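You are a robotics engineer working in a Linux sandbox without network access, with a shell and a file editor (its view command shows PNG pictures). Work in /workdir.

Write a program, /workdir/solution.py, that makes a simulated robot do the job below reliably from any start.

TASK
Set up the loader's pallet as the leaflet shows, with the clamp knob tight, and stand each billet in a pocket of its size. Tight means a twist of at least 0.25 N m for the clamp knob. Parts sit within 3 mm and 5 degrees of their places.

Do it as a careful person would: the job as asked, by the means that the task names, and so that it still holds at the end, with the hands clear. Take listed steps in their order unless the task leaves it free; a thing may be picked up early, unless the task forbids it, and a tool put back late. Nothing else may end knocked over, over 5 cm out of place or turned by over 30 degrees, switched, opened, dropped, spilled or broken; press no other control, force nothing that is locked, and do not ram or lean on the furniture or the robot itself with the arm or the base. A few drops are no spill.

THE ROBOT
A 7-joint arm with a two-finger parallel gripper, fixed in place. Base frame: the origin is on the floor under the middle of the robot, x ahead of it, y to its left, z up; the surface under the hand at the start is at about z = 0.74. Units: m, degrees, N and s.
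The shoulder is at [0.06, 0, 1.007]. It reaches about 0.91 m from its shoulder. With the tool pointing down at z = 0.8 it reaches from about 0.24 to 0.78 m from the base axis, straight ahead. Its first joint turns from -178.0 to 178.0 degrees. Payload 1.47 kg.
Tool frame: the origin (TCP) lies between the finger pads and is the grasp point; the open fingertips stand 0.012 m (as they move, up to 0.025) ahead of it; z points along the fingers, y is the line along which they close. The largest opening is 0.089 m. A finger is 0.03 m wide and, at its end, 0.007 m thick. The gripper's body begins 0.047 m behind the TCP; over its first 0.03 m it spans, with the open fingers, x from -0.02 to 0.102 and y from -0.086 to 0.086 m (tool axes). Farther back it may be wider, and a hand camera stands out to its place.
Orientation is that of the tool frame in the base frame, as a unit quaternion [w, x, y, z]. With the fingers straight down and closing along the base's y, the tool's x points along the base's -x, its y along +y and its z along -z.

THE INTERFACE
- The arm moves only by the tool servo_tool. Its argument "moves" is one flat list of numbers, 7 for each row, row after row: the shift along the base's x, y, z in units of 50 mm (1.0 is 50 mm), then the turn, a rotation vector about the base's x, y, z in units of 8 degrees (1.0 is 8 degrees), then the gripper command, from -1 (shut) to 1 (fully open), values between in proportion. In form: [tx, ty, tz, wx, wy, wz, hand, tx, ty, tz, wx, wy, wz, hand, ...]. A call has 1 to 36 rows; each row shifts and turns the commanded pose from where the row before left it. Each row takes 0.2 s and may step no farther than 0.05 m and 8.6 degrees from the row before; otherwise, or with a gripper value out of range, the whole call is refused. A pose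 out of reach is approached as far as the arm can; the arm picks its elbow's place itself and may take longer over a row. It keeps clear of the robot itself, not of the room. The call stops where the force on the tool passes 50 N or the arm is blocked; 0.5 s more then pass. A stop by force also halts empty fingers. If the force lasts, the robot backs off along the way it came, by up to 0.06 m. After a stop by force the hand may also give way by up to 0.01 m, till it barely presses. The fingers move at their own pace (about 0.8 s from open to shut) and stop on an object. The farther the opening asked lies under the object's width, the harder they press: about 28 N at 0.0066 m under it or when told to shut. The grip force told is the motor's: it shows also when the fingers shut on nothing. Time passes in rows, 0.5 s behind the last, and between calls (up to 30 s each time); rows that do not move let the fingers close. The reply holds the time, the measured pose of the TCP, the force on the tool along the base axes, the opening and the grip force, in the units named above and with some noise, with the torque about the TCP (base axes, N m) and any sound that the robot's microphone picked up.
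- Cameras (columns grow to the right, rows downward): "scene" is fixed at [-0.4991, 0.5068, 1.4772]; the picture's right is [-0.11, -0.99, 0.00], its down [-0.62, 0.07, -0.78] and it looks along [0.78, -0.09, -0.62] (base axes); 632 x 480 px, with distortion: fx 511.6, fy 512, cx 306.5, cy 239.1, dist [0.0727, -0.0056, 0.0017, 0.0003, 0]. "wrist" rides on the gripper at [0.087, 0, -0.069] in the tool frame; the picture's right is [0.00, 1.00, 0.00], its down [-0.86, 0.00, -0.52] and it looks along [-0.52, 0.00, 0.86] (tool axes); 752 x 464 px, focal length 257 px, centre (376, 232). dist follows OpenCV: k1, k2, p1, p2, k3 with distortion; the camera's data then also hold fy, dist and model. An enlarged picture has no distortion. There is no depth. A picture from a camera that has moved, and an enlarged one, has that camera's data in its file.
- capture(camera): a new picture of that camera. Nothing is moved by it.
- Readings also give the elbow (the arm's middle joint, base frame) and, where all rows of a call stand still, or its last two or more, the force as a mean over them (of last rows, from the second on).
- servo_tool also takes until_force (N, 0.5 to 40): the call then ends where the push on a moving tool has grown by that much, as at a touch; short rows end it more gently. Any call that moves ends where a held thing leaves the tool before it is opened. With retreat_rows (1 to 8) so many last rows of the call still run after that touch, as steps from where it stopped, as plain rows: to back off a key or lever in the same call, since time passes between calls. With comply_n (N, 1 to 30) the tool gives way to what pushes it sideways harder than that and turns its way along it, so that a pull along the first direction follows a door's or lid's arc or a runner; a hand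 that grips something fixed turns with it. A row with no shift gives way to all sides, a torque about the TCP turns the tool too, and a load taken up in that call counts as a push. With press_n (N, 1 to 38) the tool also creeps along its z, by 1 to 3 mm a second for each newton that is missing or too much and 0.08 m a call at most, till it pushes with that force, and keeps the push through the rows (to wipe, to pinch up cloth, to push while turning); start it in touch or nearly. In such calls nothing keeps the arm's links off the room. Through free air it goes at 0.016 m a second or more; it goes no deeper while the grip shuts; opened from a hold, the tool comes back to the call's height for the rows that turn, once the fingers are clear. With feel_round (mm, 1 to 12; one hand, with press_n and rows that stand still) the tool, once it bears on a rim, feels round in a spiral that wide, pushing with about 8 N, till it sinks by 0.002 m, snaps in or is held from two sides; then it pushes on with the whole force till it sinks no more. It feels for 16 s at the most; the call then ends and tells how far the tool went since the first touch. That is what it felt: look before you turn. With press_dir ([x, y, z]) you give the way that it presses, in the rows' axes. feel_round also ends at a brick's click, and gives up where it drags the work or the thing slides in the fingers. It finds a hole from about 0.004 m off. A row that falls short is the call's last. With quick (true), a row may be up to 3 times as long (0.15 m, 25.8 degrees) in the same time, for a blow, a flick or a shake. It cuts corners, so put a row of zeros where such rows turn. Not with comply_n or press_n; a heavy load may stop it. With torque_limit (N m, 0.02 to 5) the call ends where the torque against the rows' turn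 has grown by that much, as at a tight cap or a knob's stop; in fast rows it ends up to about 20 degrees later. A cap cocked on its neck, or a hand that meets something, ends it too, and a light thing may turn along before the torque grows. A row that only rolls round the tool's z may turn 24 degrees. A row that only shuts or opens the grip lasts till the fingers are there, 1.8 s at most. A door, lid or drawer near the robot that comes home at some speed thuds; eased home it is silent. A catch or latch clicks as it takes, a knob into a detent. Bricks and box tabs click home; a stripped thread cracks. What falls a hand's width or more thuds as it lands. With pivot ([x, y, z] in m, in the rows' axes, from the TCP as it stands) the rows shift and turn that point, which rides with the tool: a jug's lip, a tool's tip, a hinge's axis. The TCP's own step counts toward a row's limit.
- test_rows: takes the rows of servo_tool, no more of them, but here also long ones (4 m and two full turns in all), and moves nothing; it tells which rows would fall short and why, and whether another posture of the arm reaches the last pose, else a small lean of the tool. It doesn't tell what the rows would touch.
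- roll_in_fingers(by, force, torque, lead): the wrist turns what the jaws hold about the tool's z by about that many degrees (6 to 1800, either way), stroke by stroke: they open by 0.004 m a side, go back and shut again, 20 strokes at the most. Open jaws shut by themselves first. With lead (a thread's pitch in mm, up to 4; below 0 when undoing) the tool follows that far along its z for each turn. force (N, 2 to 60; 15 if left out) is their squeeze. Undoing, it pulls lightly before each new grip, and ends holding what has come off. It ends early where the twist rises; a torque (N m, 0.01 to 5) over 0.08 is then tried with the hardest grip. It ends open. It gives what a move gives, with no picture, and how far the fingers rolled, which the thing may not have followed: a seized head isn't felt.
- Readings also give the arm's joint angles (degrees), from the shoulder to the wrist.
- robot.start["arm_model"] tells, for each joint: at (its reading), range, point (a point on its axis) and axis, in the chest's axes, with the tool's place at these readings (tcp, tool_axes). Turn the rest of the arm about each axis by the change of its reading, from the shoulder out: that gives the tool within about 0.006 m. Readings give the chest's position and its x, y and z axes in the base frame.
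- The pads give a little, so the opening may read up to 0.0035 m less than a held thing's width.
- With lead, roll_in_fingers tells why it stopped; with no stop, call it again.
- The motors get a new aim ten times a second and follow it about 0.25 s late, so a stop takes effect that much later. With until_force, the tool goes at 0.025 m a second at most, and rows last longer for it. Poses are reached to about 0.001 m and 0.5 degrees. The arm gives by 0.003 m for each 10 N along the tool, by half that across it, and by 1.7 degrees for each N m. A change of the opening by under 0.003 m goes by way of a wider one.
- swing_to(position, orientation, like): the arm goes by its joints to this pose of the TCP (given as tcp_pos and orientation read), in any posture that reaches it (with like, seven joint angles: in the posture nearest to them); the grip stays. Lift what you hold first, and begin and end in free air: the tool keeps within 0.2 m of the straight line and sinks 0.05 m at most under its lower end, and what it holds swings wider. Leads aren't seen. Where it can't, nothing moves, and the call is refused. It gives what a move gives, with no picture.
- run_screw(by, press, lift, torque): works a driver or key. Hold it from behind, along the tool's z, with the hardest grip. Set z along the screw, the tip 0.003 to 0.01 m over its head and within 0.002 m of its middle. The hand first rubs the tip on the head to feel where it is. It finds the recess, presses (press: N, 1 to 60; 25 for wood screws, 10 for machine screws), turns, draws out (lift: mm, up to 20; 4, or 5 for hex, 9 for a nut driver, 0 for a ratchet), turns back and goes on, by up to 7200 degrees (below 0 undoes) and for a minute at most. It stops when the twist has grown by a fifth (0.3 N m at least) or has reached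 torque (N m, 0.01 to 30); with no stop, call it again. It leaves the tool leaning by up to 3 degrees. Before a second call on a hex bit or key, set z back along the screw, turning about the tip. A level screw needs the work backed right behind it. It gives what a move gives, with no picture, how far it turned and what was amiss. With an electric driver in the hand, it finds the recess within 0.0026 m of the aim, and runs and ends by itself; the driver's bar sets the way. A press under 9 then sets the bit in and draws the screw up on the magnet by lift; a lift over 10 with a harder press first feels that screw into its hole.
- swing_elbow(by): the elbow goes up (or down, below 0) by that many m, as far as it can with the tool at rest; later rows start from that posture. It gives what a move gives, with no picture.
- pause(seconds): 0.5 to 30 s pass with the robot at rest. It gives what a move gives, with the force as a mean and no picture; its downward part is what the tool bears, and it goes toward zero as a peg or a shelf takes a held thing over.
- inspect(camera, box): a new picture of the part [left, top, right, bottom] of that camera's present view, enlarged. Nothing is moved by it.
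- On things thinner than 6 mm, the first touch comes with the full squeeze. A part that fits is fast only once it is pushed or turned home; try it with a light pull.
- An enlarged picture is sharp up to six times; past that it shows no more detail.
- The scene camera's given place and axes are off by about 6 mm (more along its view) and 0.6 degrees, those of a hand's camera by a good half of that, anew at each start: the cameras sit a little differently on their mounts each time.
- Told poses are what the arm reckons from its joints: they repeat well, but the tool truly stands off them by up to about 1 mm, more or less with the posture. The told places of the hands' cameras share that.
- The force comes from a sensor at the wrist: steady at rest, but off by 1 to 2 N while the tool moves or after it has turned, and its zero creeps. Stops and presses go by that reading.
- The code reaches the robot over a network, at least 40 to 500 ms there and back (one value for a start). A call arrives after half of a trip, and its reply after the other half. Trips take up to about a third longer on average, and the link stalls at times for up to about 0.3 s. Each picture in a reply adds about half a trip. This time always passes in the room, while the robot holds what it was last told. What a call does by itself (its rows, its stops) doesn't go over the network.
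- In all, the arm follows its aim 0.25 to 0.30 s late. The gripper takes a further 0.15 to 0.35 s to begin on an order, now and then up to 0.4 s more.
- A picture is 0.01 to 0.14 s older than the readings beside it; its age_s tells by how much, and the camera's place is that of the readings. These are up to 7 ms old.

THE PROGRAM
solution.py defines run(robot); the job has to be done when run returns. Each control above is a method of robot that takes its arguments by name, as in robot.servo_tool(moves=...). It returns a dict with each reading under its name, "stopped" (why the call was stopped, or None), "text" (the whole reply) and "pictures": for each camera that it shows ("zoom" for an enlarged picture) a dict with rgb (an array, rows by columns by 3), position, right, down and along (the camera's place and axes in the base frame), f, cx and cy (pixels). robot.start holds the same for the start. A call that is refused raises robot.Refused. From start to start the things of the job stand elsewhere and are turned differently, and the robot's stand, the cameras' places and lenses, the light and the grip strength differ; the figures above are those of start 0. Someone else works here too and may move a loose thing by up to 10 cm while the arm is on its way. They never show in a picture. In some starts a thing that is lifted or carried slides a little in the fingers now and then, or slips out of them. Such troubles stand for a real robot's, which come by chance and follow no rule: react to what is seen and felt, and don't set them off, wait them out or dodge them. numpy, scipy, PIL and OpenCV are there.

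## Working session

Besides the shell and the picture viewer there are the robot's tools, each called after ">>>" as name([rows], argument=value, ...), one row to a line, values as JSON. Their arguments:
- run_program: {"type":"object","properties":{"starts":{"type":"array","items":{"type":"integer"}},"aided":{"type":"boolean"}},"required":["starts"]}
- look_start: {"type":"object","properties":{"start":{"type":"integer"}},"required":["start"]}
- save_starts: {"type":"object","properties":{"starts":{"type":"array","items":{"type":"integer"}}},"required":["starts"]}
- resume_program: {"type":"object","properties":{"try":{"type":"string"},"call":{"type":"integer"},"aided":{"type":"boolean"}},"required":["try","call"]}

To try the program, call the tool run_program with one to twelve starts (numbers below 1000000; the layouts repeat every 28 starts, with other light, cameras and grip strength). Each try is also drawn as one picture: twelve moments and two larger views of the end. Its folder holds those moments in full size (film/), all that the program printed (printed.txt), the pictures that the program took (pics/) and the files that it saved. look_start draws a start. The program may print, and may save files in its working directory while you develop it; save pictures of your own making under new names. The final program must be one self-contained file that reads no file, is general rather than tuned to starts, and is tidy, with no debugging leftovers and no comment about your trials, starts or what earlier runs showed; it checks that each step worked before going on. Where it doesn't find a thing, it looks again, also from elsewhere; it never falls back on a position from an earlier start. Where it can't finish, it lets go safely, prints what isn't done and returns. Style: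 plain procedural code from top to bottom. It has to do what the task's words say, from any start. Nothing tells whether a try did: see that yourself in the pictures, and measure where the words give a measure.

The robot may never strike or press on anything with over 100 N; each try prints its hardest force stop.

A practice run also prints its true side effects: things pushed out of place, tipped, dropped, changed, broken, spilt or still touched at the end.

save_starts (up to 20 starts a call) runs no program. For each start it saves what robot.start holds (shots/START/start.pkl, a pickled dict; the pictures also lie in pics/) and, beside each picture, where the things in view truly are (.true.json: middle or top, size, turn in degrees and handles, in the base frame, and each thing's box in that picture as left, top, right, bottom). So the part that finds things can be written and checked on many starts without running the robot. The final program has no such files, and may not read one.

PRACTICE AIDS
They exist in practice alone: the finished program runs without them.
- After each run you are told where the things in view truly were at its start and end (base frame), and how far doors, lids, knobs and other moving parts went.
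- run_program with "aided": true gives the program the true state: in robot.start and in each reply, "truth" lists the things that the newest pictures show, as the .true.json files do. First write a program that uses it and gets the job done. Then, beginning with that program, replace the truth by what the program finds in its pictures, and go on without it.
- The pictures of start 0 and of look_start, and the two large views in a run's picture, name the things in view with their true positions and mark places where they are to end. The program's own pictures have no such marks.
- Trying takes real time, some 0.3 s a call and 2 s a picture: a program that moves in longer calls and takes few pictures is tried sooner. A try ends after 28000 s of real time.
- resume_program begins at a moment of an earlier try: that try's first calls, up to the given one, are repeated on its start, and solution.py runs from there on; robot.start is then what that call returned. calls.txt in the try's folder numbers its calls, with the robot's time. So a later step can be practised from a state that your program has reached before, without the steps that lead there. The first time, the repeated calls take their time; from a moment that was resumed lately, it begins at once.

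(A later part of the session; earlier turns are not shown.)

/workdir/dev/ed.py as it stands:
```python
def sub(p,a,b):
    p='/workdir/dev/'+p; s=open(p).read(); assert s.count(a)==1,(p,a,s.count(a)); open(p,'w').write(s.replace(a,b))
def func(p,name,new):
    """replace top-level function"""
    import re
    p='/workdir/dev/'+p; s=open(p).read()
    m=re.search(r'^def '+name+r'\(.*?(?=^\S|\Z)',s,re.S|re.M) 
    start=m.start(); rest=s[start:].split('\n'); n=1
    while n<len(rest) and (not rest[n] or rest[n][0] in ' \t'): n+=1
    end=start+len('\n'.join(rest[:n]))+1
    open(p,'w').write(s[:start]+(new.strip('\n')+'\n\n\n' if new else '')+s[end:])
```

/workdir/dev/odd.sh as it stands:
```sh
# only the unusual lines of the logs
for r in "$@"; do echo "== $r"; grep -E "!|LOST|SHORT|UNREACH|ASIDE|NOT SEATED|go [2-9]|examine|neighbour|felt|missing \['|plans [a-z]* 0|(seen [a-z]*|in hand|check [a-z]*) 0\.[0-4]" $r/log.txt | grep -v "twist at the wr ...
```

>>> run_program(starts=[30,29,40,43,44,45,47,48,49,50])

```text
start 30: the program ran to its end; ended at 778 s after 420 calls; force stops 0; side effects: none; picture: runs/020_start30/film.png
truly, at the start (base frame, m): support post middle [0.324, 0.272, 0.758], turned 138.0 degrees; support post middle [0.535, 0.265, 0.758], turned 90.0 degrees; support post middle [0.188, 0.537, 0.758], turned -23.0 degrees; grid plate middle [0.107, 0.724, 0.752], turned 87.0 degrees; steel billet middle [0.38, 0.169, 0.762], turned 10.0 degrees; steel billet middle [0.608, 0.312, 0.762], turned -51.0 degrees; steel billet middle [0.838, 0.296, 0.762], turned 121.0 degrees; steel billet middle [0.663, 0.221, 0.762], turned -10.0 degrees; brass billet middle [0.662, 0.353, 0.762], turned 10.0 degrees; brass billet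 middle [0.612, 0.395, 0.762], turned 112.0 degrees; brass billet middle [0.446, 0.238, 0.762], turned 34.0 degrees; brass billet middle [0.551, 0.174, 0.762], turned 112.0 degrees; clamp knob middle [0.633, 0.101, 0.751], turned -19.0 degrees; pallet base middle [0.385, 0.456, 0.777], turned -45.0 degrees
truly, at the end (base frame, m): support post middle [0.452, 0.326, 0.765], turned 138.0 degrees; support post middle [0.515, 0.39, 0.765], turned 104.0 degrees; grid plate middle [0.386, 0.455, 0.786], turned -45.0 degrees; steel billet middle [0.443, 0.446, 0.778], turned 10.0 degrees; steel billet middle [0.375, 0.513, 0.778], turned -21.0 degrees; steel billet middle [0.481, 0.406, 0.778], turned -164.0 degrees; steel billet middle [0.336, 0.552, 0.778], turned 78.0 degrees; brass billet middle [0.287, 0.504, 0.778], turned 40.0 degrees; brass billet middle [0.394, 0.397, 0.778], turned 142.0 degrees; brass billet middle [0.326, 0.465, 0.778], turned 85.0 degrees; brass billet middle [0.433, 0.358, 0.778], turned 142.0 degrees; clamp knob middle [0.385, 0.456, 0.81], turned -23.0 degrees; pallet base middle [0.385, 0.456, 0.777], turned -45.0 degrees; leaflet middle [0.603, 0.646, 0.873], turned -39.0 degrees
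The pallet is set up.

start 29: the program ran to its end; ended at 719 s after 366 calls; force stops 0; side effects: none; picture: runs/020_start29/film.png
truly, at the start (base frame, m): support post middle [0.154, 0.338, 0.758], turned -15.0 degrees; support post middle [0.119, 0.368, 0.758], turned 117.0 degrees; support post middle [0.394, 0.18, 0.758], turned -94.0 degrees; grid plate middle [0.003, 0.698, 0.752], turned 146.0 degrees; steel billet middle [0.286, 0.268, 0.762], turned -97.0 degrees; steel billet middle [0.496, 0.159, 0.762], turned 64.0 degrees; steel billet middle [0.483, 0.29, 0.762], turned -84.0 degrees; steel billet middle [0.624, 0.168, 0.762], turned 14.0 degrees; brass billet middle [0.37, 0.127, 0.762], turned 113.0 degrees; brass billet middle [0.269, 0.176, 0.762], turned -100.0 degrees; brass billet middle [0.447, 0.057, 0.762], turned -76.0 degrees; brass billet middle [0.54, 0.206, 0.762], turned -98.0 degrees; clamp knob middle [0.409, 0.252, 0.751], turned 107.0 degrees; pallet base middle [0.315, 0.456, 0.777], turned -45.0 degrees
truly, at the end (base frame, m): support post middle [0.381, 0.326, 0.765], turned -30.0 degrees; support post middle [0.216, 0.555, 0.765], turned 117.0 degrees; support post middle [0.445, 0.39, 0.765], turned -79.0 degrees; grid plate middle [0.314, 0.456, 0.786], turned -45.0 degrees; steel billet middle [0.304, 0.514, 0.778], turned -83.0 degrees; steel billet middle [0.264, 0.554, 0.778], turned 154.0 degrees; steel billet middle [0.371, 0.447, 0.778], turned -84.0 degrees; steel billet middle [0.41, 0.408, 0.778], turned 104.0 degrees; brass billet middle [0.323, 0.397, 0.778], turned 158.0 degrees; brass billet middle [0.255, 0.466, 0.778], turned -70.0 degrees; brass billet middle [0.362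, 0.359, 0.778], turned -31.0 degrees; brass billet middle [0.216, 0.504, 0.778], turned -53.0 degrees; clamp knob middle [0.314, 0.456, 0.81], turned 90.0 degrees; pallet base middle [0.314, 0.456, 0.777], turned -45.0 degrees; leaflet middle [0.405, 0.708, 0.873], turned -33.0 degrees
The pallet is set up.

start 40: the program ran to its end; ended at 2118 s after 1151 calls; force stops 0; side effects: pallet post1 on the floor; picture: runs/020_start40/film.png
truly, at the start (base frame, m): support post middle [0.249, 0.376, 0.758], turned 29.0 degrees; support post middle [0.372, 0.254, 0.758], turned 126.0 degrees; support post middle [0.172, 0.639, 0.758], turned -126.0 degrees; grid plate middle [0.124, 0.755, 0.752], turned -143.0 degrees; steel billet middle [0.617, 0.201, 0.762], turned -69.0 degrees; steel billet middle [0.589, 0.374, 0.762], turned -9.0 degrees; steel billet middle [0.493, 0.246, 0.762], turned 79.0 degrees; steel billet middle [0.634, 0.433, 0.762], turned 60.0 degrees; brass billet middle [0.317, 0.377, 0.762], turned -65.0 degrees; brass billet middle [0.351, 0.32, 0.762], turned -156.0 degrees; brass billet middle [0.559, 0.13, 0.762], turned -149.0 degrees; brass billet middle [0.675, 0.336, 0.762], turned 124.0 degrees; clamp knob middle [0.123, 0.532, 0.751], turned -114.0 degrees; pallet base middle [0.385, 0.527, 0.777], turned -45.0 degrees
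truly, at the end (base frame, m): support post middle [0.516, 0.46, 0.765], turned 14.0 degrees; support post middle [0.395, -0.784, 0.009], turned -12.0 degrees; support post middle [0.287, 0.625, 0.765], turned -173.0 degrees; grid plate middle [0.124, 0.755, 0.752], turned -143.0 degrees; steel billet middle [0.617, 0.201, 0.762], turned -69.0 degrees; steel billet middle [0.589, 0.374, 0.762], turned -9.0 degrees; steel billet middle [0.493, 0.246, 0.762], turned 79.0 degrees; steel billet middle [0.634, 0.433, 0.762], turned 60.0 degrees; brass billet middle [0.317, 0.377, 0.762], turned -65.0 degrees; brass billet middle [0.351, 0.32, 0.762], turned -156.0 degrees; brass billet middle [0.559, 0.13, 0.762], turned -149.0 degrees; brass billet middle [0.675, 0.336, 0.762], turned 124.0 degrees; clamp knob middle [0.123, 0.532, 0.751], turned -114.0 degrees
Not done: support post, grid plate, clamp knob, steel billet, steel billet, steel billet, steel billet, brass billet, brass billet, brass billet, brass billet

start 43: the program ran to its end; ended at 712 s after 364 calls; force stops 0; side effects: none; picture: runs/020_start43/film.png
truly, at the start (base frame, m): support post middle [0.209, 0.364, 0.758], turned -179.0 degrees; support post middle [0.136, 0.423, 0.758], turned -97.0 degrees; support post middle [0.047, 0.505, 0.758], turned 41.0 degrees; grid plate middle [0.002, 0.758, 0.752], turned 153.0 degrees; steel billet middle [0.479, 0.256, 0.762], turned -124.0 degrees; steel billet middle [0.743, 0.313, 0.762], turned 100.0 degrees; steel billet middle [0.406, 0.173, 0.762], turned 114.0 degrees; steel billet middle [0.619, 0.299, 0.762], turned 44.0 degrees; brass billet middle [0.275, 0.354, 0.762], turned 166.0 degrees; brass billet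 middle [0.45, 0.111, 0.762], turned -96.0 degrees; brass billet middle [0.605, 0.367, 0.762], turned -178.0 degrees; brass billet middle [0.434, 0.33, 0.762], turned -106.0 degrees; clamp knob middle [0.401, 0.626, 0.751], turned 107.0 degrees; pallet base middle [0.315, 0.527, 0.777], turned -45.0 degrees
truly, at the end (base frame, m): support post middle [0.445, 0.46, 0.765], turned 165.0 degrees; support post middle [0.381, 0.397, 0.765], turned -127.0 degrees; support post middle [0.216, 0.625, 0.765], turned 27.0 degrees; grid plate middle [0.314, 0.527, 0.786], turned -45.0 degrees; steel billet middle [0.304, 0.584, 0.778], turned -94.0 degrees; steel billet middle [0.41, 0.479, 0.778], turned 176.0 degrees; steel billet middle [0.265, 0.623, 0.778], turned -172.0 degrees; steel billet middle [0.372, 0.517, 0.778], turned 43.0 degrees; brass billet middle [0.255, 0.536, 0.778], turned -179.0 degrees; brass billet middle [0.363, 0.429, 0.778], turned -50.0 degrees; brass billet middle [0.216, 0.574, 0.778], turned -133.0 degrees; brass billet middle [0.324, 0.468, 0.778], turned -90.0 degrees; clamp knob middle [0.315, 0.527, 0.81], turned -64.0 degrees; pallet base middle [0.315, 0.527, 0.777], turned -45.0 degrees; leaflet middle [0.518, 0.763, 0.873], turned -35.0 degrees
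The pallet is set up.

start 44: the program ran to its end; ended at 771 s after 363 calls; force stops 0; side effects: none; picture: runs/020_start44/film.png
truly, at the start (base frame, m): support post middle [0.192, 0.364, 0.758], turned -142.0 degrees; support post middle [0.339, 0.309, 0.758], turned -12.0 degrees; support post middle [0.347, 0.237, 0.758], turned 78.0 degrees; grid plate middle [0.095, 0.683, 0.752], turned 46.0 degrees; steel billet middle [0.673, 0.228, 0.762], turned 99.0 degrees; steel billet middle [0.545, 0.143, 0.762], turned 89.0 degrees; steel billet middle [0.724, 0.396, 0.762], turned 42.0 degrees; steel billet middle [0.612, 0.389, 0.762], turned -32.0 degrees; brass billet middle [0.583, 0.271, 0.762], turned 67.0 degrees; brass billet middle [0.247, 0.306, 0.762], turned -11.0 degrees; brass billet middle [0.551, 0.321, 0.762], turned -163.0 degrees; brass billet middle [0.445, 0.214, 0.762], turned -170.0 degrees; clamp knob middle [0.153, 0.536, 0.751], turned 167.0 degrees; pallet base middle [0.385, 0.456, 0.777], turned -45.0 degrees
truly, at the end (base frame, m): support post middle [0.288, 0.554, 0.765], turned -142.0 degrees; support post middle [0.515, 0.39, 0.765], turned -12.0 degrees; support post middle [0.452, 0.326, 0.765], turned 78.0 degrees; grid plate middle [0.386, 0.456, 0.786], turned -45.0 degrees; steel billet middle [0.444, 0.446, 0.778], turned 114.0 degrees; steel billet middle [0.337, 0.553, 0.778], turned 179.0 degrees; steel billet middle [0.482, 0.406, 0.778], turned -3.0 degrees; steel billet middle [0.376, 0.515, 0.778], turned 3.0 degrees; brass billet middle [0.433, 0.358, 0.778], turned 82.0 degrees; brass billet middle [0.327, 0.466, 0.778], turned 4.0 degrees; brass billet middle [0.395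, 0.397, 0.778], turned -132.0 degrees; brass billet middle [0.289, 0.504, 0.778], turned -136.0 degrees; clamp knob middle [0.385, 0.456, 0.81], turned 115.0 degrees; pallet base middle [0.385, 0.456, 0.777], turned -45.0 degrees; leaflet middle [0.566, 0.663, 0.873], turned -39.0 degrees
The pallet is set up.

start 45: the program ran to its end; ended at 1043 s after 556 calls; force stops 0; side effects: none; picture: runs/020_start45/film.png
truly, at the start (base frame, m): support post middle [0.398, 0.14, 0.758], turned 104.0 degrees; support post middle [0.476, 0.073, 0.758], turned -141.0 degrees; support post middle [0.751, 0.356, 0.758], turned 78.0 degrees; grid plate middle [0.646, 0.534, 0.752], turned -162.0 degrees; steel billet middle [0.549, -0.186, 0.762], turned 177.0 degrees; steel billet middle [0.408, 0.039, 0.762], turned 46.0 degrees; steel billet middle [0.661, -0.177, 0.762], turned -47.0 degrees; steel billet middle [0.468, -0.307, 0.762], turned -74.0 degrees; brass billet middle [0.466, -0.048, 0.762], turned 164.0 degrees; brass billet middle [0.669, -0.289, 0.762], turned 29.0 degrees; brass billet middle [0.608, -0.27, 0.762], turned 126.0 degrees; brass billet middle [0.416, -0.192, 0.762], turned -117.0 degrees; clamp knob middle [0.619, -0.082, 0.751], turned -156.0 degrees; pallet base middle [0.595, 0.15, 0.777], turned -90.0 degrees
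truly, at the end (base frame, m): support post middle [0.64, 0.011, 0.765], turned 89.0 degrees; support post middle [0.595, 0.289, 0.765], turned -115.0 degrees; support post middle [0.55, 0.011, 0.765], turned 48.0 degrees; grid plate middle [0.595, 0.15, 0.786], turned -90.0 degrees; steel billet middle [0.629, 0.048, 0.778], turned 157.0 degrees; steel billet middle [0.629, 0.199, 0.778], turned 61.0 degrees; steel billet middle [0.629, 0.102, 0.778], turned -47.0 degrees; steel billet middle [0.629, 0.253, 0.778], turned 16.0 degrees; brass billet middle [0.56, 0.048, 0.778], turned 11.0 degrees; brass billet middle [0.56, 0.253, 0.778], turned 89.0 degrees; brass billet middle [0.56, 0.103, 0.778], turned 171.0 degrees; brass billet middle [0.56, 0.199, 0.778], turned -57.0 degrees; clamp knob middle [0.595, 0.15, 0.81], turned 176.0 degrees; pallet base middle [0.595, 0.15, 0.777], turned -90.0 degrees; leaflet middle [0.903, 0.196, 0.873], turned -89.0 degrees
The pallet is set up.

start 47: the program ran to its end; ended at 735 s after 372 calls; force stops 0; side effects: none; picture: runs/020_start47/film.png
truly, at the start (base frame, m): support post middle [0.141, 0.42, 0.758], turned -128.0 degrees; support post middle [0.359, 0.287, 0.758], turned 31.0 degrees; support post middle [0.176, 0.504, 0.758], turned 168.0 degrees; grid plate middle [0.12, 0.681, 0.752], turned -161.0 degrees; steel billet middle [0.516, 0.16, 0.762], turned -84.0 degrees; steel billet middle [0.747, 0.44, 0.762], turned -172.0 degrees; steel billet middle [0.613, 0.34, 0.762], turned 137.0 degrees; steel billet middle [0.707, 0.139, 0.762], turned 142.0 degrees; brass billet middle [0.511, 0.279, 0.762], turned -86.0 degrees; brass billet middle [0.624, 0.262, 0.762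], turned -53.0 degrees; brass billet middle [0.527, 0.491, 0.762], turned 52.0 degrees; brass billet middle [0.418, 0.255, 0.762], turned -171.0 degrees; clamp knob middle [0.27, 0.294, 0.751], turned 126.0 degrees; pallet base middle [0.385, 0.456, 0.777], turned -45.0 degrees
truly, at the end (base frame, m): support post middle [0.452, 0.326, 0.765], turned -169.0 degrees; support post middle [0.516, 0.39, 0.765], turned 30.0 degrees; support post middle [0.287, 0.555, 0.765], turned 152.0 degrees; grid plate middle [0.386, 0.456, 0.786], turned -45.0 degrees; steel billet middle [0.443, 0.445, 0.778], turned -71.0 degrees; steel billet middle [0.482, 0.407, 0.778], turned -112.0 degrees; steel billet middle [0.377, 0.514, 0.778], turned 166.0 degrees; steel billet middle [0.336, 0.553, 0.778], turned -128.0 degrees; brass billet middle [0.289, 0.504, 0.778], turned -55.0 degrees; brass billet middle [0.434, 0.359, 0.778], turned -37.0 degrees; brass billet middle [0.327, 0.465, 0.778], turned 37.0 degrees; brass billet middle [0.395, 0.397, 0.778], turned -138.0 degrees; clamp knob middle [0.385, 0.456, 0.81], turned 89.0 degrees; pallet base middle [0.385, 0.456, 0.777], turned -45.0 degrees; leaflet middle [0.542, 0.685, 0.873], turned -47.0 degrees
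The pallet is set up.

start 48: the program ran to its end; ended at 757 s after 400 calls; force stops 0; side effects: none; picture: runs/020_start48/film.png
truly, at the start (base frame, m): support post middle [0.151, 0.529, 0.758], turned -41.0 degrees; support post middle [0.122, 0.44, 0.758], turned 63.0 degrees; support post middle [0.475, 0.248, 0.758], turned 87.0 degrees; grid plate middle [0.063, 0.685, 0.752], turned 79.0 degrees; steel billet middle [0.314, 0.344, 0.762], turned 146.0 degrees; steel billet middle [0.566, 0.326, 0.762], turned 139.0 degrees; steel billet middle [0.564, 0.183, 0.762], turned -38.0 degrees; steel billet middle [0.762, 0.449, 0.762], turned -44.0 degrees; brass billet middle [0.639, 0.312, 0.762], turned -77.0 degrees; brass billet middle [0.696, 0.228, 0.762], turned -36.0 degrees; brass billet middle [0.519, 0.497, 0.762], turned 127.0 degrees; brass billet middle [0.559, 0.4, 0.762], turned -59.0 degrees; clamp knob middle [0.361, 0.289, 0.751], turned -110.0 degrees; pallet base middle [0.35, 0.491, 0.777], turned -45.0 degrees; leaflet middle [0.606, 0.667, 0.873], turned -43.0 degrees
truly, at the end (base frame, m): support post middle [0.252, 0.59, 0.765], turned -42.0 degrees; support post middle [0.48, 0.425, 0.765], turned 102.0 degrees; grid plate middle [0.35, 0.492, 0.786], turned -45.0 degrees; steel billet middle [0.34, 0.551, 0.778], turned 146.0 degrees; steel billet middle [0.408, 0.482, 0.778], turned 139.0 degrees; steel billet middle [0.3, 0.589, 0.778], turned 52.0 degrees; steel billet middle [0.447, 0.442, 0.778], turned -117.0 degrees; brass billet middle [0.252, 0.539, 0.778], turned -30.0 degrees; brass billet middle [0.398, 0.394, 0.778], turned -6.0 degrees; brass billet middle [0.292, 0.5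, 0.778], turned 157.0 degrees; brass billet middle [0.36, 0.433, 0.778], turned -37.0 degrees; clamp knob middle [0.35, 0.491, 0.81], turned -142.0 degrees; pallet base middle [0.35, 0.491, 0.777], turned -45.0 degrees; leaflet middle [0.606, 0.667, 0.873], turned -43.0 degrees
The pallet is set up.

start 49: the program ran to its end; ended at 792 s after 409 calls; force stops 0; side effects: none; picture: runs/020_start49/film.png
truly, at the start (base frame, m): support post middle [0.366, 0.231, 0.758], turned -112.0 degrees; support post middle [0.139, 0.377, 0.758], turned -72.0 degrees; support post middle [0.475, 0.013, 0.758], turned 83.0 degrees; grid plate middle [0.161, 0.668, 0.752], turned -163.0 degrees; steel billet middle [0.687, 0.169, 0.762], turned -125.0 degrees; steel billet middle [0.644, 0.261, 0.762], turned 167.0 degrees; steel billet middle [0.458, 0.119, 0.762], turned -61.0 degrees; steel billet middle [0.346, 0.17, 0.762], turned 93.0 degrees; brass billet middle [0.51, 0.174, 0.762], turned -71.0 degrees; brass billet middle [0.409, 0.057, 0.762], turned 164.0 degrees; brass billet middle [0.543, 0.119, 0.762], turned -77.0 degrees; brass billet middle [0.6, 0.078, 0.762], turned -48.0 degrees; clamp knob middle [0.661, 0.008, 0.751], turned 82.0 degrees; pallet base middle [0.385, 0.385, 0.777], turned -45.0 degrees; leaflet middle [0.618, 0.586, 0.873], turned -45.0 degrees
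truly, at the end (base frame, m): support post middle [0.516, 0.319, 0.765], turned -113.0 degrees; support post middle [0.287, 0.484, 0.765], turned -87.0 degrees; support post middle [0.452, 0.255, 0.765], turned 113.0 degrees; grid plate middle [0.386, 0.385, 0.786], turned -45.0 degrees; steel billet middle [0.483, 0.336, 0.778], turned -157.0 degrees; steel billet middle [0.444, 0.375, 0.778], turned 167.0 degrees; steel billet middle [0.337, 0.483, 0.778], turned 28.0 degrees; steel billet middle [0.377, 0.443, 0.778], turned 123.0 degrees; brass billet middle [0.327, 0.395, 0.778], turned -10.0 degrees; brass billet middle [0.289, 0.433, 0.778], turned -154.0 degrees; brass billet middle [0.396, 0.327, 0.778], turned -32.0 degrees; brass billet middle [0.434, 0.288, 0.778], turned -14.0 degrees; clamp knob middle [0.385, 0.385, 0.81], turned 87.0 degrees; pallet base middle [0.385, 0.385, 0.777], turned -45.0 degrees; leaflet middle [0.618, 0.586, 0.873], turned -45.0 degrees
The pallet is set up.

start 50: the program ran to its end; ended at 756 s after 363 calls; force stops 0; side effects: none; picture: runs/020_start50/film.png
truly, at the start (base frame, m): support post middle [0.247, 0.591, 0.758], turned 56.0 degrees; support post middle [0.151, 0.509, 0.758], turned 71.0 degrees; support post middle [0.594, 0.483, 0.758], turned -136.0 degrees; grid plate middle [0.27, 0.784, 0.752], turned 50.0 degrees; steel billet middle [0.337, 0.281, 0.762], turned 173.0 degrees; steel billet middle [0.557, 0.16, 0.762], turned -106.0 degrees; steel billet middle [0.58, 0.085, 0.762], turned 50.0 degrees; steel billet middle [0.717, 0.165, 0.762], turned -126.0 degrees; brass billet middle [0.668, 0.35, 0.762], turned 38.0 degrees; brass billet middle [0.597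, 0.284, 0.762], turned -117.0 degrees; brass billet middle [0.678, 0.22, 0.762], turned -148.0 degrees; brass billet middle [0.754, 0.251, 0.762], turned -142.0 degrees; clamp knob middle [0.496, 0.204, 0.751], turned 30.0 degrees
truly, at the end (base frame, m): support post middle [0.358, 0.554, 0.765], turned 41.0 degrees; support post middle [0.523, 0.326, 0.765], turned 26.0 degrees; support post middle [0.586, 0.389, 0.765], turned -106.0 degrees; grid plate middle [0.456, 0.456, 0.786], turned -45.0 degrees; steel billet middle [0.446, 0.513, 0.778], turned -173.0 degrees; steel billet middle [0.514, 0.446, 0.778], turned -91.0 degrees; steel billet middle [0.554, 0.407, 0.778], turned 20.0 degrees; steel billet middle [0.408, 0.552, 0.778], turned -36.0 degrees; brass billet middle [0.465, 0.397, 0.778], turned 68.0 degrees; brass billet middle [0.397, 0.465, 0.778], turned -72.0 degrees; brass billet middle [0.358, 0.503, 0.778], turned -103.0 degrees; brass billet middle [0.504, 0.358, 0.778], turned -127.0 degrees; clamp knob middle [0.456, 0.456, 0.81], turned 5.0 degrees; pallet base middle [0.456, 0.456, 0.777], turned -45.0 degrees; leaflet middle [0.64, 0.622, 0.873], turned -45.0 degrees
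The pallet is set up.
```

```bash
cd /workdir; grep -v examine runs/020_start40/log.txt | cut -c1-230 | head -48; grep examine runs/020_start40/log.txt | head -14 | cut -c1-120
```

```text
[23 42] calibrated [-0.29 -2.23  8.32] [0.37 0.16 0.21] [385.42 527.21 756.85] -44.92
[23 42] plate 0 0.84 [-346.44  -23.1     0.  ] 0.00
[23 42] parts plate0.84 brass0.81 brass0.80 steel0.77 brass0.77 brass0.77 steel0.77 steel0.76 steel0.74 knob0.69 post0.68 post0.64 post0.64 missing []
[23 42] STEP 0 post go 1 [51.3, 20.2, -7.0, 100.7, 4.5, 33.1, -3.2]
[23 42] plans post 8 2.12 [-5.12 -0.    0.  ] 14.00 [ 0.  0. 19.]
[27 54]   seen post 0.86 [ 0.05 -0.25  0.  ]
[30 59]   seen post 0.81 [-0.16  0.13  0.  ]
[33 63]   shut 18.00 27.80 [ 0.3  1.  -0.1]
[36 69]   ! servo_tool ['stopped in row 7: the held thing left the tool; the commanded pose is now the measured one']
[37 69]   MOVE SHORT [ 0.22 -0.52 -0.1 ] [-0.18 -0.23 -0.08] [ 5.08 -0.09 -0.01] 0.60 [68.4, 44.2, 2.7, 66.9, -2.4, 69.1, -3.8] stopped in row 7: the held thing left the tool; the commanded pose is now the measured one
[37 69] LOST post 0.00 [0.29 0.62 0.88]
[51 90] parts plate0.84 brass0.81 brass0.80 steel0.77 brass0.77 brass0.77 steel0.77 steel0.76 steel0.74 knob0.69 post0.68 post0.64 post0.62 missing []
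[51 90] STEP 0 post go 2 [65.2, 26.3, 3.7, 91.3, -2.7, 36.7, 1.7]
[51 90] plans post 16 4.13 [60.04 -0.    0.  ] 14.00 [-6. -0. 19.]
[55 95]   seen post 0.88 [-0.01 -0.39  0.  ]
[58 101]   seen post 0.86 [-0.27  0.44  0.  ]
[61 105]   shut 18.00 27.60 [ 0.1  0.6 -0.2]
[66 111]   pallet 0.96 [0.35] [-0.06  0.21] 0.00
[68 115]   in hand 0.68 [-0.51  0.73  0.28] [0.   0.51 0.  ]
[71 119]   hanging [ 0.2  0.6 -0.2] [-0.02 -0.48 13.36] short 0.00
[72 121]   lowered [ 0.18 -0.38  5.76] [ 0.   0.6 -0.6] [-0.11 -0.01  0.  ]
[72 128]   ! servo_tool ['stopped in row 6: it sank and bears again, or is held from two sides; the commanded pose is now the measured one']
[73 128]   felt [-0.02 -1.88 -0.44]
[77 132]   check post 0.73 [0.13 0.48 0.08] 1.74
[77 132] STEP 1 post go 1 [66.2, 45.5, 6.1, 68.5, -4.4, 65.2, -3.3]
[77 132] plans post 8 2.10 [ 5.93 -0.    0.  ] 14.00 [ 0.  0. 19.]
[81 136]   seen post 0.85 [ 0.26 -0.1   0.  ]
[84 141]   seen post 0.82 [-0.27  0.3   0.  ]
[87 145]   shut 17.60 28.10 [ 0.3  0.1 -0.5]
[90 151]   ! servo_tool ['heard: thud, thud, thud', 'stopped in row 11: the held thing left the tool; the commanded pose is now the measured one', 'heard: thud, thud, thud']
[91 151]   MOVE SHORT [-6.53 -6.79  0.  ] [-0.24  0.12  0.03] [-0.6  -0.15  0.  ] 0.59 [48.3, 38.1, -4.1, 77.2, 2.7, 65.2, -0.9] stopped in row 11: the held thing left the tool; the commanded pose is now the measured one
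[91 151] LOST post 0.00 [0.51 0.45 0.88]
[91 154]   ! servo_tool ['heard: thud', 'heard: thud']
[117 193] parts plate0.84 brass0.81 brass0.80 steel0.77 brass0.77 brass0.77 steel0.77 steel0.76 steel0.74 knob0.69 post0.68 missing ['post']
[158 271]   elbow [9.2, 41.8, -25.9, 79.9, 19.3, 62.1, 28.2]
[176 308] parts plate0.84 brass0.81 brass0.80 steel0.77 brass0.77 brass0.77 steel0.77 steel0.76 steel0.74 knob0.69 post0.68 missing ['post']
[176 308] STEP 1 post go 2 [48.9, 5.3, 16.6, 130.7, -2.1, 44.4, -36.9]
[199 348] parts plate0.84 brass0.81 brass0.80 steel0.77 brass0.77 brass0.77 steel0.77 steel0.76 steel0.74 knob0.69 post0.68 missing ['post']
[257 459] parts plate0.84 brass0.81 brass0.80 steel0.77 brass0.77 brass0.77 steel0.77 steel0.76 steel0.74 knob0.69 post0.68 missing ['post']
[257 459] plans post 8 2.09 [-3.23 -0.    0.  ] 14.00 [ 0.  0. 19.]
[261 464]   seen post 0.87 [-0.4   0.26  0.  ]
[264 469]   seen post 0.79 [-0.21  0.04  0.  ]
[266 472]   shut 17.60 28.20 [ 0.1 -0.8  0.2]
[271 478]   pallet 0.95 [0.34] [ 0.15 -0.47] 0.00
[273 483]   in hand 0.73 [-0.6   0.41  1.01] [-0.    1.05 -0.  ]
[276 486]   hanging [ 0.5  0.2 -0.4] [ 0.11 -1.02 13.09] short 0.00
[277 490]   lowered [ 0.01 -0.02 -0.81] [-0.3 -0.5 -0.2] [0.05 0.   0.  ]
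[281 494]   check post 0.88 [ 0.64  0.32 -0.07] 0.66
[45 82] examine [-139.     0.    25.6] [('post', 0.16, np.float64(1.0)), ('post', 0.14, np.float64(0.0)), ('post', 0.14,
[99 164] examine [138.81  45.11  25.6 ] [('post', 0.15, np.float64(1.0)), ('post', 0.14, np.float64(0.0)), ('post', 0.14
[109 178] examine [216. 228.  14.] [] ['post']
[113 186] examine [224.  32.  14.] [('post', 0.14, np.float64(1.0)), ('post', 0.11, np.float64(1.0))] ['post']
[117 193] examine [ 156. -156.   14.] [] ['post']
[139 229] examine [  16. -152.   14.] [('post', 0.18, np.float64(0.0)), ('post', 0.16, np.float64(0.0)), ('post', 0.15, 
[143 237] examine [-360.  -16.   19.] [('post', 0.16, np.float64(0.0)), ('post', 0.1, np.float64(1.0))] ['post']
[147 245] examine [-164. -248.   14.] [('post', 0.16, np.float64(0.0)), ('post', 0.16, np.float64(0.0)), ('post', 0.14, 
[151 256] examine [700.  24.  14.] [('post', 0.13, np.float64(0.0)), ('post', 0.13, np.float64(0.0)), ('post', 0.13, np.
[155 265] examine [652.   4.  14.] [('post', 0.18, np.float64(0.0)), ('post', 0.18, np.float64(0.0)), ('post', 0.18, np.
[160 274] examine [ 644. -228.   14.] [('post', 0.16, np.float64(0.0)), ('post', 0.15, np.float64(0.0)), ('post', 0.1, n
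[164 282] examine [668.  52.  14.] [('post', 0.18, np.float64(0.0)), ('post', 0.16, np.float64(0.0)), ('post', 0.16, np.
[168 291] examine [700. -36.  14.] [('post', 0.17, np.float64(0.0)), ('post', 0.15, np.float64(0.0)), ('post', 0.15, np.
[172 299] examine [636. -36.  14.] [('post', 0.18, np.float64(0.0)), ('post', 0.15, np.float64(0.0)), ('post', 0.15, np.
```

View /workdir/runs/020_start40/film.png

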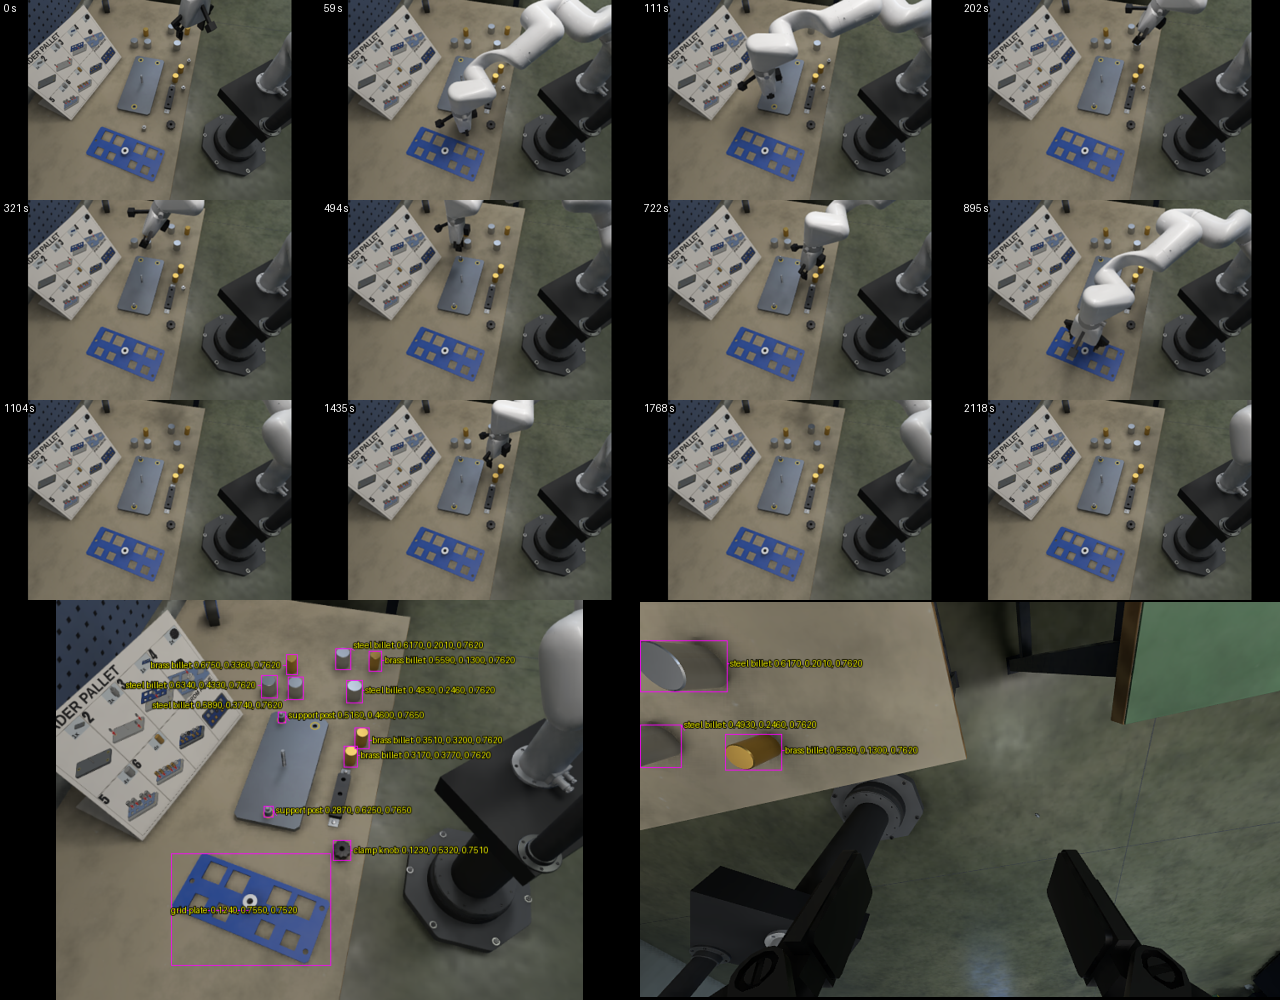

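```bash
cd /workdir && W=170 N=16 sh dev/odd.sh runs/020_start{30,29,43,44,45,47,48,49,50}; echo; cat runs/020_start*/log.txt | grep -E "final" | awk '{print $4, $5}' | sort | awk '{a[$1]=a[$1]" "$2} END{for(k in a) print k, substr(a[k],1,100)}'; cat runs/020_start*/log.txt | grep -E "  pallet" | awk '{print $4}' | sort -n | head -12 | tr '\n' ' '
```

```text
== runs/020_start30
[45 77]   felt [ 0.23 -0.89 -0.45]
[71 111]   felt [-0.43 -1.1  -0.54]
[97 144]   felt [-0.56 -1.05 -0.73]
[225 503]   ! servo_tool ['heard: thud', 'heard: thud']
[226 503] LOST steel 9.10 [0.66 0.22 0.89]
[236 514] STEP 7 steel go 2 [17.2, 21.2, 5.4, 99.1, -3.8, 33.5, 2.6]
[243 523]   seen steel 0.05 [ 1.6  -0.22  0.  ]
[244 525] STEP 7 steel go 3 [17.5, 37.6, 3.8, 76.6, -2.6, 65.7, 6.5]
[248 527]   seen steel 0.02 [-2.   -4.91  0.  ]
[263 546] STEP 7 steel go 4 [46.2, 5.6, 1.2, 110.4, 2.1, 49.0, 41.6]
[309 620]   felt [-0.56 -0.42  0.69]
[409 764]   felt [-1.07 -0.12 -0.4 ]
== runs/020_start29
[95 143]   felt [-0.79 -0.36 -1.25]
[333 672]   felt [-0.73 -0.69 -0.74]
== runs/020_start43
[148 226]   ! regrip [ 2.49  4.69 -0.63]
[156 396]   ! regrip [ 0.99 -0.41  2.69]
== runs/020_start44
[45 102]   felt [-0.06 -0.01 -0.93]
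[48 107]   MOVE SHORT [ 0.8  0.1 -4.3] [-0.    0.    0.41] [ 6.79 -0.33 -0.34] 0.53 [58.0, 31.7, 12.0, 92.5, -7.8, 57.0, -2.4] None
[71 141]   felt [-0.69 -0.42 -0.85]
== runs/020_start45
[148 241]   felt [-0.11 -0.18  8.38]
[151 309]   ! regrip [-1.51 -0.11  2.44]
[227 529]   ! servo_tool ['heard: thud', 'stopped in row 9: the held thing left the tool; the commanded pose is now the measured one', 'heard: thud']
[228 529]   MOVE SHORT [ -40.45 -216.7    -0.6 ] [  0.01  -0.01 -34.68] [35.86 -0.01 -0.01] 0.56 [2.3, 15.7, 1.8, 109.8, -0.6, 54.5, -20.8] stopped in row 9: the held thi
[228 529] LOST steel 0.00 [0.59 0.04 0.89]
[242 547] examine [20.  -8.  53.6] [('steel', 0.2, np.float64(0.0)), ('steel', 0.16, np.float64(0.0)), ('steel', 0.11, np.float64(0.0))] ['steel']
[246 555] examine [  72. -236.   14.] [('steel', 0.15, np.float64(0.0)), ('steel', 0.15, np.float64(0.0)), ('steel', 0.14, np.float64(0.0)), ('steel', 0.13, np.float64(0.
[250 563] examine [ 108. -248.   14.] [('steel', 0.16, np.float64(0.0)), ('steel', 0.15, np.float64(0.0)), ('steel', 0.12, np.float64(0.0)), ('steel', 0.1, np.float64(0.0
[250 563] parts brass0.79 steel0.78 brass0.77 brass0.76 brass0.75 missing ['steel']
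[272 601] examine [268. -44.  14.] [('steel', 0.77, np.float64(0.0)), ('steel', 0.19, np.float64(1.0)), ('steel', 0.17, np.float64(0.0)), ('steel', 0.14, np.float64(0.0))
[272 601] STEP 7 steel go 2 [-13.0, 16.8, 0.8, 114.6, -0.7, 48.7, -38.2]
[283 619]   ! servo_tool ['stopped in row 5: the held thing left the tool; the commanded pose is now the measured one']
[284 619]   MOVE SHORT [0.9 0.1 0.3] [0.17 0.19 0.  ] [7.27 0.11 0.04] 0.45 [-23.3, 13.0, -14.4, 114.2, 4.2, 53.4, -10.3] stopped in row 5: the held thing left the tool; 
[284 619] LOST steel 0.00 [ 0.47 -0.31  0.89]
[294 631] STEP 7 steel go 3 [-20.6, -2.8, -13.0, 130.0, -1.3, 26.7, 1.0]
[319 669] ASIDE steel [300.  -60.   22.5] [0. 0. 1.]
== runs/020_start47
[45 95]   felt [ 0.01 -0.68 -0.76]
[48 99]   MOVE SHORT [-1.5 -3.1 -5.7] [-0.67  0.02  0.67] [-8.62 -0.09  0.07] 0.53 [60.8, 31.0, 8.5, 93.2, -5.5, 56.9, 11.5] None
[153 365]   ! regrip [ 0.01 -0.11  3.62]
== runs/020_start48
[46 93]   felt [-0.9  -0.19 -0.6 ]
[49 97]   MOVE SHORT [-4.2 -2.  -5.5] [-0.55  0.17  1.14] [ 1.55 -0.55 -0.18] 0.56 [64.6, 35.9, 10.3, 85.5, -7.2, 60.4, 2.0] None
[154 359]   ! regrip [-0.47 -1.25  2.58]
[310 634]   ! servo_tool ['heard: thud', 'stopped in row 8: the held thing left the tool; the commanded pose is now the measured one', 'heard: thud']
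[311 634]   MOVE SHORT [34.19 -4.27  0.8 ] [ 0.33 -0.09 -2.9 ] [ 4.64 -0.02 -0.  ] 0.47 [37.1, 18.4, 16.6, 106.6, -6.1, 55.6, -0.8] stopped in row 8: the held thing left 
[311 634] LOST brass 0.00 [0.39 0.43 0.89]
[321 645] STEP 10 brass go 2 [33.6, 4.9, 18.4, 121.2, -3.3, 28.2, 2.8]
== runs/020_start49
[61 97]   ! servo_tool ['heard: thud', 'heard: thud']
[62 97] LOST post 0.00 [0.52 0.32 0.88]
[70 109] examine [138.74  45.01  25.6 ] [('post', 0.67, np.float64(1.0)), ('post', 0.18, np.float64(1.0)), ('post', 0.17, np.float64(0.0)), ('post', 0.16, np.float64(0.0)
[70 109] STEP 1 post go 2 [34.1, 24.6, 2.4, 101.0, -1.2, 54.4, -38.0]
[170 257]   felt [-1.26  0.    7.49]
[270 583] LOST steel 0.00 [0.69 0.17 0.89]
[280 594] STEP 8 steel go 2 [23.5, 22.5, -7.0, 97.1, 4.1, 34.2, -2.2]
[352 711]   felt [ 0.12  0.25 -0.85]
== runs/020_start50
[154 420]   ! regrip [-0.86 -0.34  2.54]

steel  0.57 0.57 0.57 0.58 0.58 0.59 0.59 0.59 0.59 0.60 0.60 0.60 0.61 0.61 0.61 0.61 0.61 0.61 0.61 0.61
knob  0.80 0.81 0.81 0.82 0.83 0.84 0.85 0.85 0.87
brass  0.40 0.44 0.46 0.51 0.51 0.53 0.53 0.54 0.54 0.54 0.54 0.54 0.55 0.55 0.56 0.56 0.57 0.57 0.57 0.57
0.74 0.75 0.75 0.75 0.76 0.76 0.76 0.76 0.77 0.77 0.77 0.77 
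```

```bash
cd /workdir && for s in 44 47 48; do grep -B4 -A2 "MOVE SHORT" runs/020_start$s/log.txt | head -7 | cut -c1-200; echo; done; sed -n 44,50p runs/020_start48/calls.txt; grep -h -B2 -A1 "regrip" runs/020_start{43,47,48,50}/log.txt | cut -c1-150; grep -h -B1 felt runs/020_start*/log.txt | grep -v "felt\|^--" | cut -c1-110 | sed 's/^\[[0-9 ]*\]//' | sort | uniq -c | sort -rn | head
```

```text
[40 77]   in hand 0.73 [ 0.36  0.32 -0.1 ] [-0.    0.59  0.  ]
[43 81]   hanging [-0.2  0.  -0.3] [-0.06 -0.21 13.37] short 0.00
[44 84]   lowered [ 0.14 -0.31  5.87] [-0.6  0.   0.1] [-0.06 -0.06  0.01]
[45 102]   felt [-0.06 -0.01 -0.93]
[48 107]   MOVE SHORT [ 0.8  0.1 -4.3] [-0.    0.    0.41] [ 6.79 -0.33 -0.34] 0.53 [58.0, 31.7, 12.0, 92.5, -7.8, 57.0, -2.4] None
[49 107]   check post 0.73 [0.31 0.65 0.66] 0.82
[49 107] STEP 1 post go 1 [58.0, 31.7, 12.0, 92.5, -7.8, 57.0, -2.4]

[40 71]   in hand 0.67 [-0.15 -0.54  0.68] [ 0.    0.73 -0.  ]
[43 75]   hanging [ 0.1  0.  -0.5] [ 0.81  0.92 11.84] short 0.00
[44 77]   lowered [0.21 0.62 6.14] [-0.4 -0.4 -0.6] [-0.01 -0.02 -0.01]
[45 95]   felt [ 0.01 -0.68 -0.76]
[48 99]   MOVE SHORT [-1.5 -3.1 -5.7] [-0.67  0.02  0.67] [-8.62 -0.09  0.07] 0.53 [60.8, 31.0, 8.5, 93.2, -5.5, 56.9, 11.5] None
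[49 99]   check post 0.75 [0.79 0.44 0.53] 1.90
[49 99] STEP 1 post go 1 [60.8, 31.0, 8.5, 93.2, -5.5, 56.9, 11.5]

[41 70]   in hand 0.72 [ 0.02 -0.78  0.17] [-0.    0.64  0.  ]
[44 73]   hanging [ 0.1  0.  -0.5] [-0.1   1.21 12.8 ] short 0.00
[45 75]   lowered [-0.4   0.41  6.2 ] [-0.1 -0.1 -0.4] [-0.01  0.    0.  ]
[46 93]   felt [-0.9  -0.19 -0.6 ]
[49 97]   MOVE SHORT [-4.2 -2.  -5.5] [-0.55  0.17  1.14] [ 1.55 -0.55 -0.18] 0.56 [64.6, 35.9, 10.3, 85.5, -7.2, 60.4, 2.0] None
[50 97]   check post 0.74 [-0.27  0.56 -0.11] 1.30
[50 97] STEP 1 post go 1 [64.6, 35.9, 10.3, 85.5, -7.2, 60.4, 2.0]

44 72.9 s servo_tool
45 75.4 s servo_tool
46 93.0 s servo_tool
47 94.6 s servo_tool
48 95.6 s servo_tool
49 97.2 s servo_tool
50 97.2 s inspect
[147 226]   lowered [ 0.27 -0.18  8.82] [-0.1  0.2  0.7] [-0.01  0.07  0.02]
[148 226]   knob 0.83 [0.85 0.74 8.7 ]
[148 226]   ! regrip [ 2.49  4.69 -0.63]
[151 296]   rolled 1080.00 7 [75.7, 31.3, -14.1, 97.1, 10.1, 53.4, 168.0]
--
[155 396]   rolled 188.00 4 [58.5, 30.3, 6.4, 98.4, -3.6, 51.3, 48.8]
[156 396]   knob 0.83 [ 0.95  0.01 -0.32]
[156 396]   ! regrip [ 0.99 -0.41  2.69]
[158 411]   ! roll_in_fingers ['stopped: the twist at the wrist rose to the torque asked for']
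--
[152 365]   rolled 910.00 6 [79.8, 29.2, -29.0, 104.1, 17.9, 51.6, 176.1]
[153 365]   knob 0.86 [-0.74 -0.71  0.27]
[153 365]   ! regrip [ 0.01 -0.11  3.62]
[155 403]   ! roll_in_fingers ['stopped: the twist at the wrist rose to the torque asked for']
--
[153 359]   rolled 900.00 6 [78.6, 29.8, -22.3, 101.5, 14.2, 52.0, 175.2]
[154 359]   knob 0.85 [-1.01 -0.87  0.23]
[154 359]   ! regrip [-0.47 -1.25  2.58]
[156 397]   ! roll_in_fingers ['stopped: the twist at the wrist rose to the torque asked for']
--
[153 420]   rolled 422.00 7 [39.0, 34.2, 12.4, 92.7, -8.9, 54.0, -93.7]
[154 420]   knob 0.87 [-0.9   0.53 -0.32]
[154 420]   ! regrip [-0.86 -0.34  2.54]
[156 436]   ! roll_in_fingers ['stopped: the twist at the wrist rose to the torque asked for']
      5    ! servo_tool ['stopped in row 6: it sank and bears again, or is held from two sides; the commanded 
      3    ! servo_tool ['stopped in row 6: it sank and bears again, or is held from two sides; the commanded
      1    lowered [0.21 0.62 6.14] [-0.4 -0.4 -0.6] [-0.01 -0.02 -0.01]
      1    lowered [-0.46  0.2  13.69] [ 0.  -0.4 -0.1] [0.02 0.05 0.  ]
      1    lowered [-0.4   0.41  6.2 ] [-0.1 -0.1 -0.4] [-0.01  0.    0.  ]
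      1    lowered [-0.18  0.05 19.65] [ 0.2  0.4 -2.3] [-0.05  0.04  0.  ]
      1    lowered [ 0.39 -0.08 13.68] [-0.3 -0.1 -0.1] [ 0.   -0.01  0.  ]
      1    lowered [ 0.14 -0.31  5.87] [-0.6  0.   0.1] [-0.06 -0.06  0.01]
      1    ! servo_tool ['stopped in row 6: it sank and bears again, or is held from two sides; the commanded p
```

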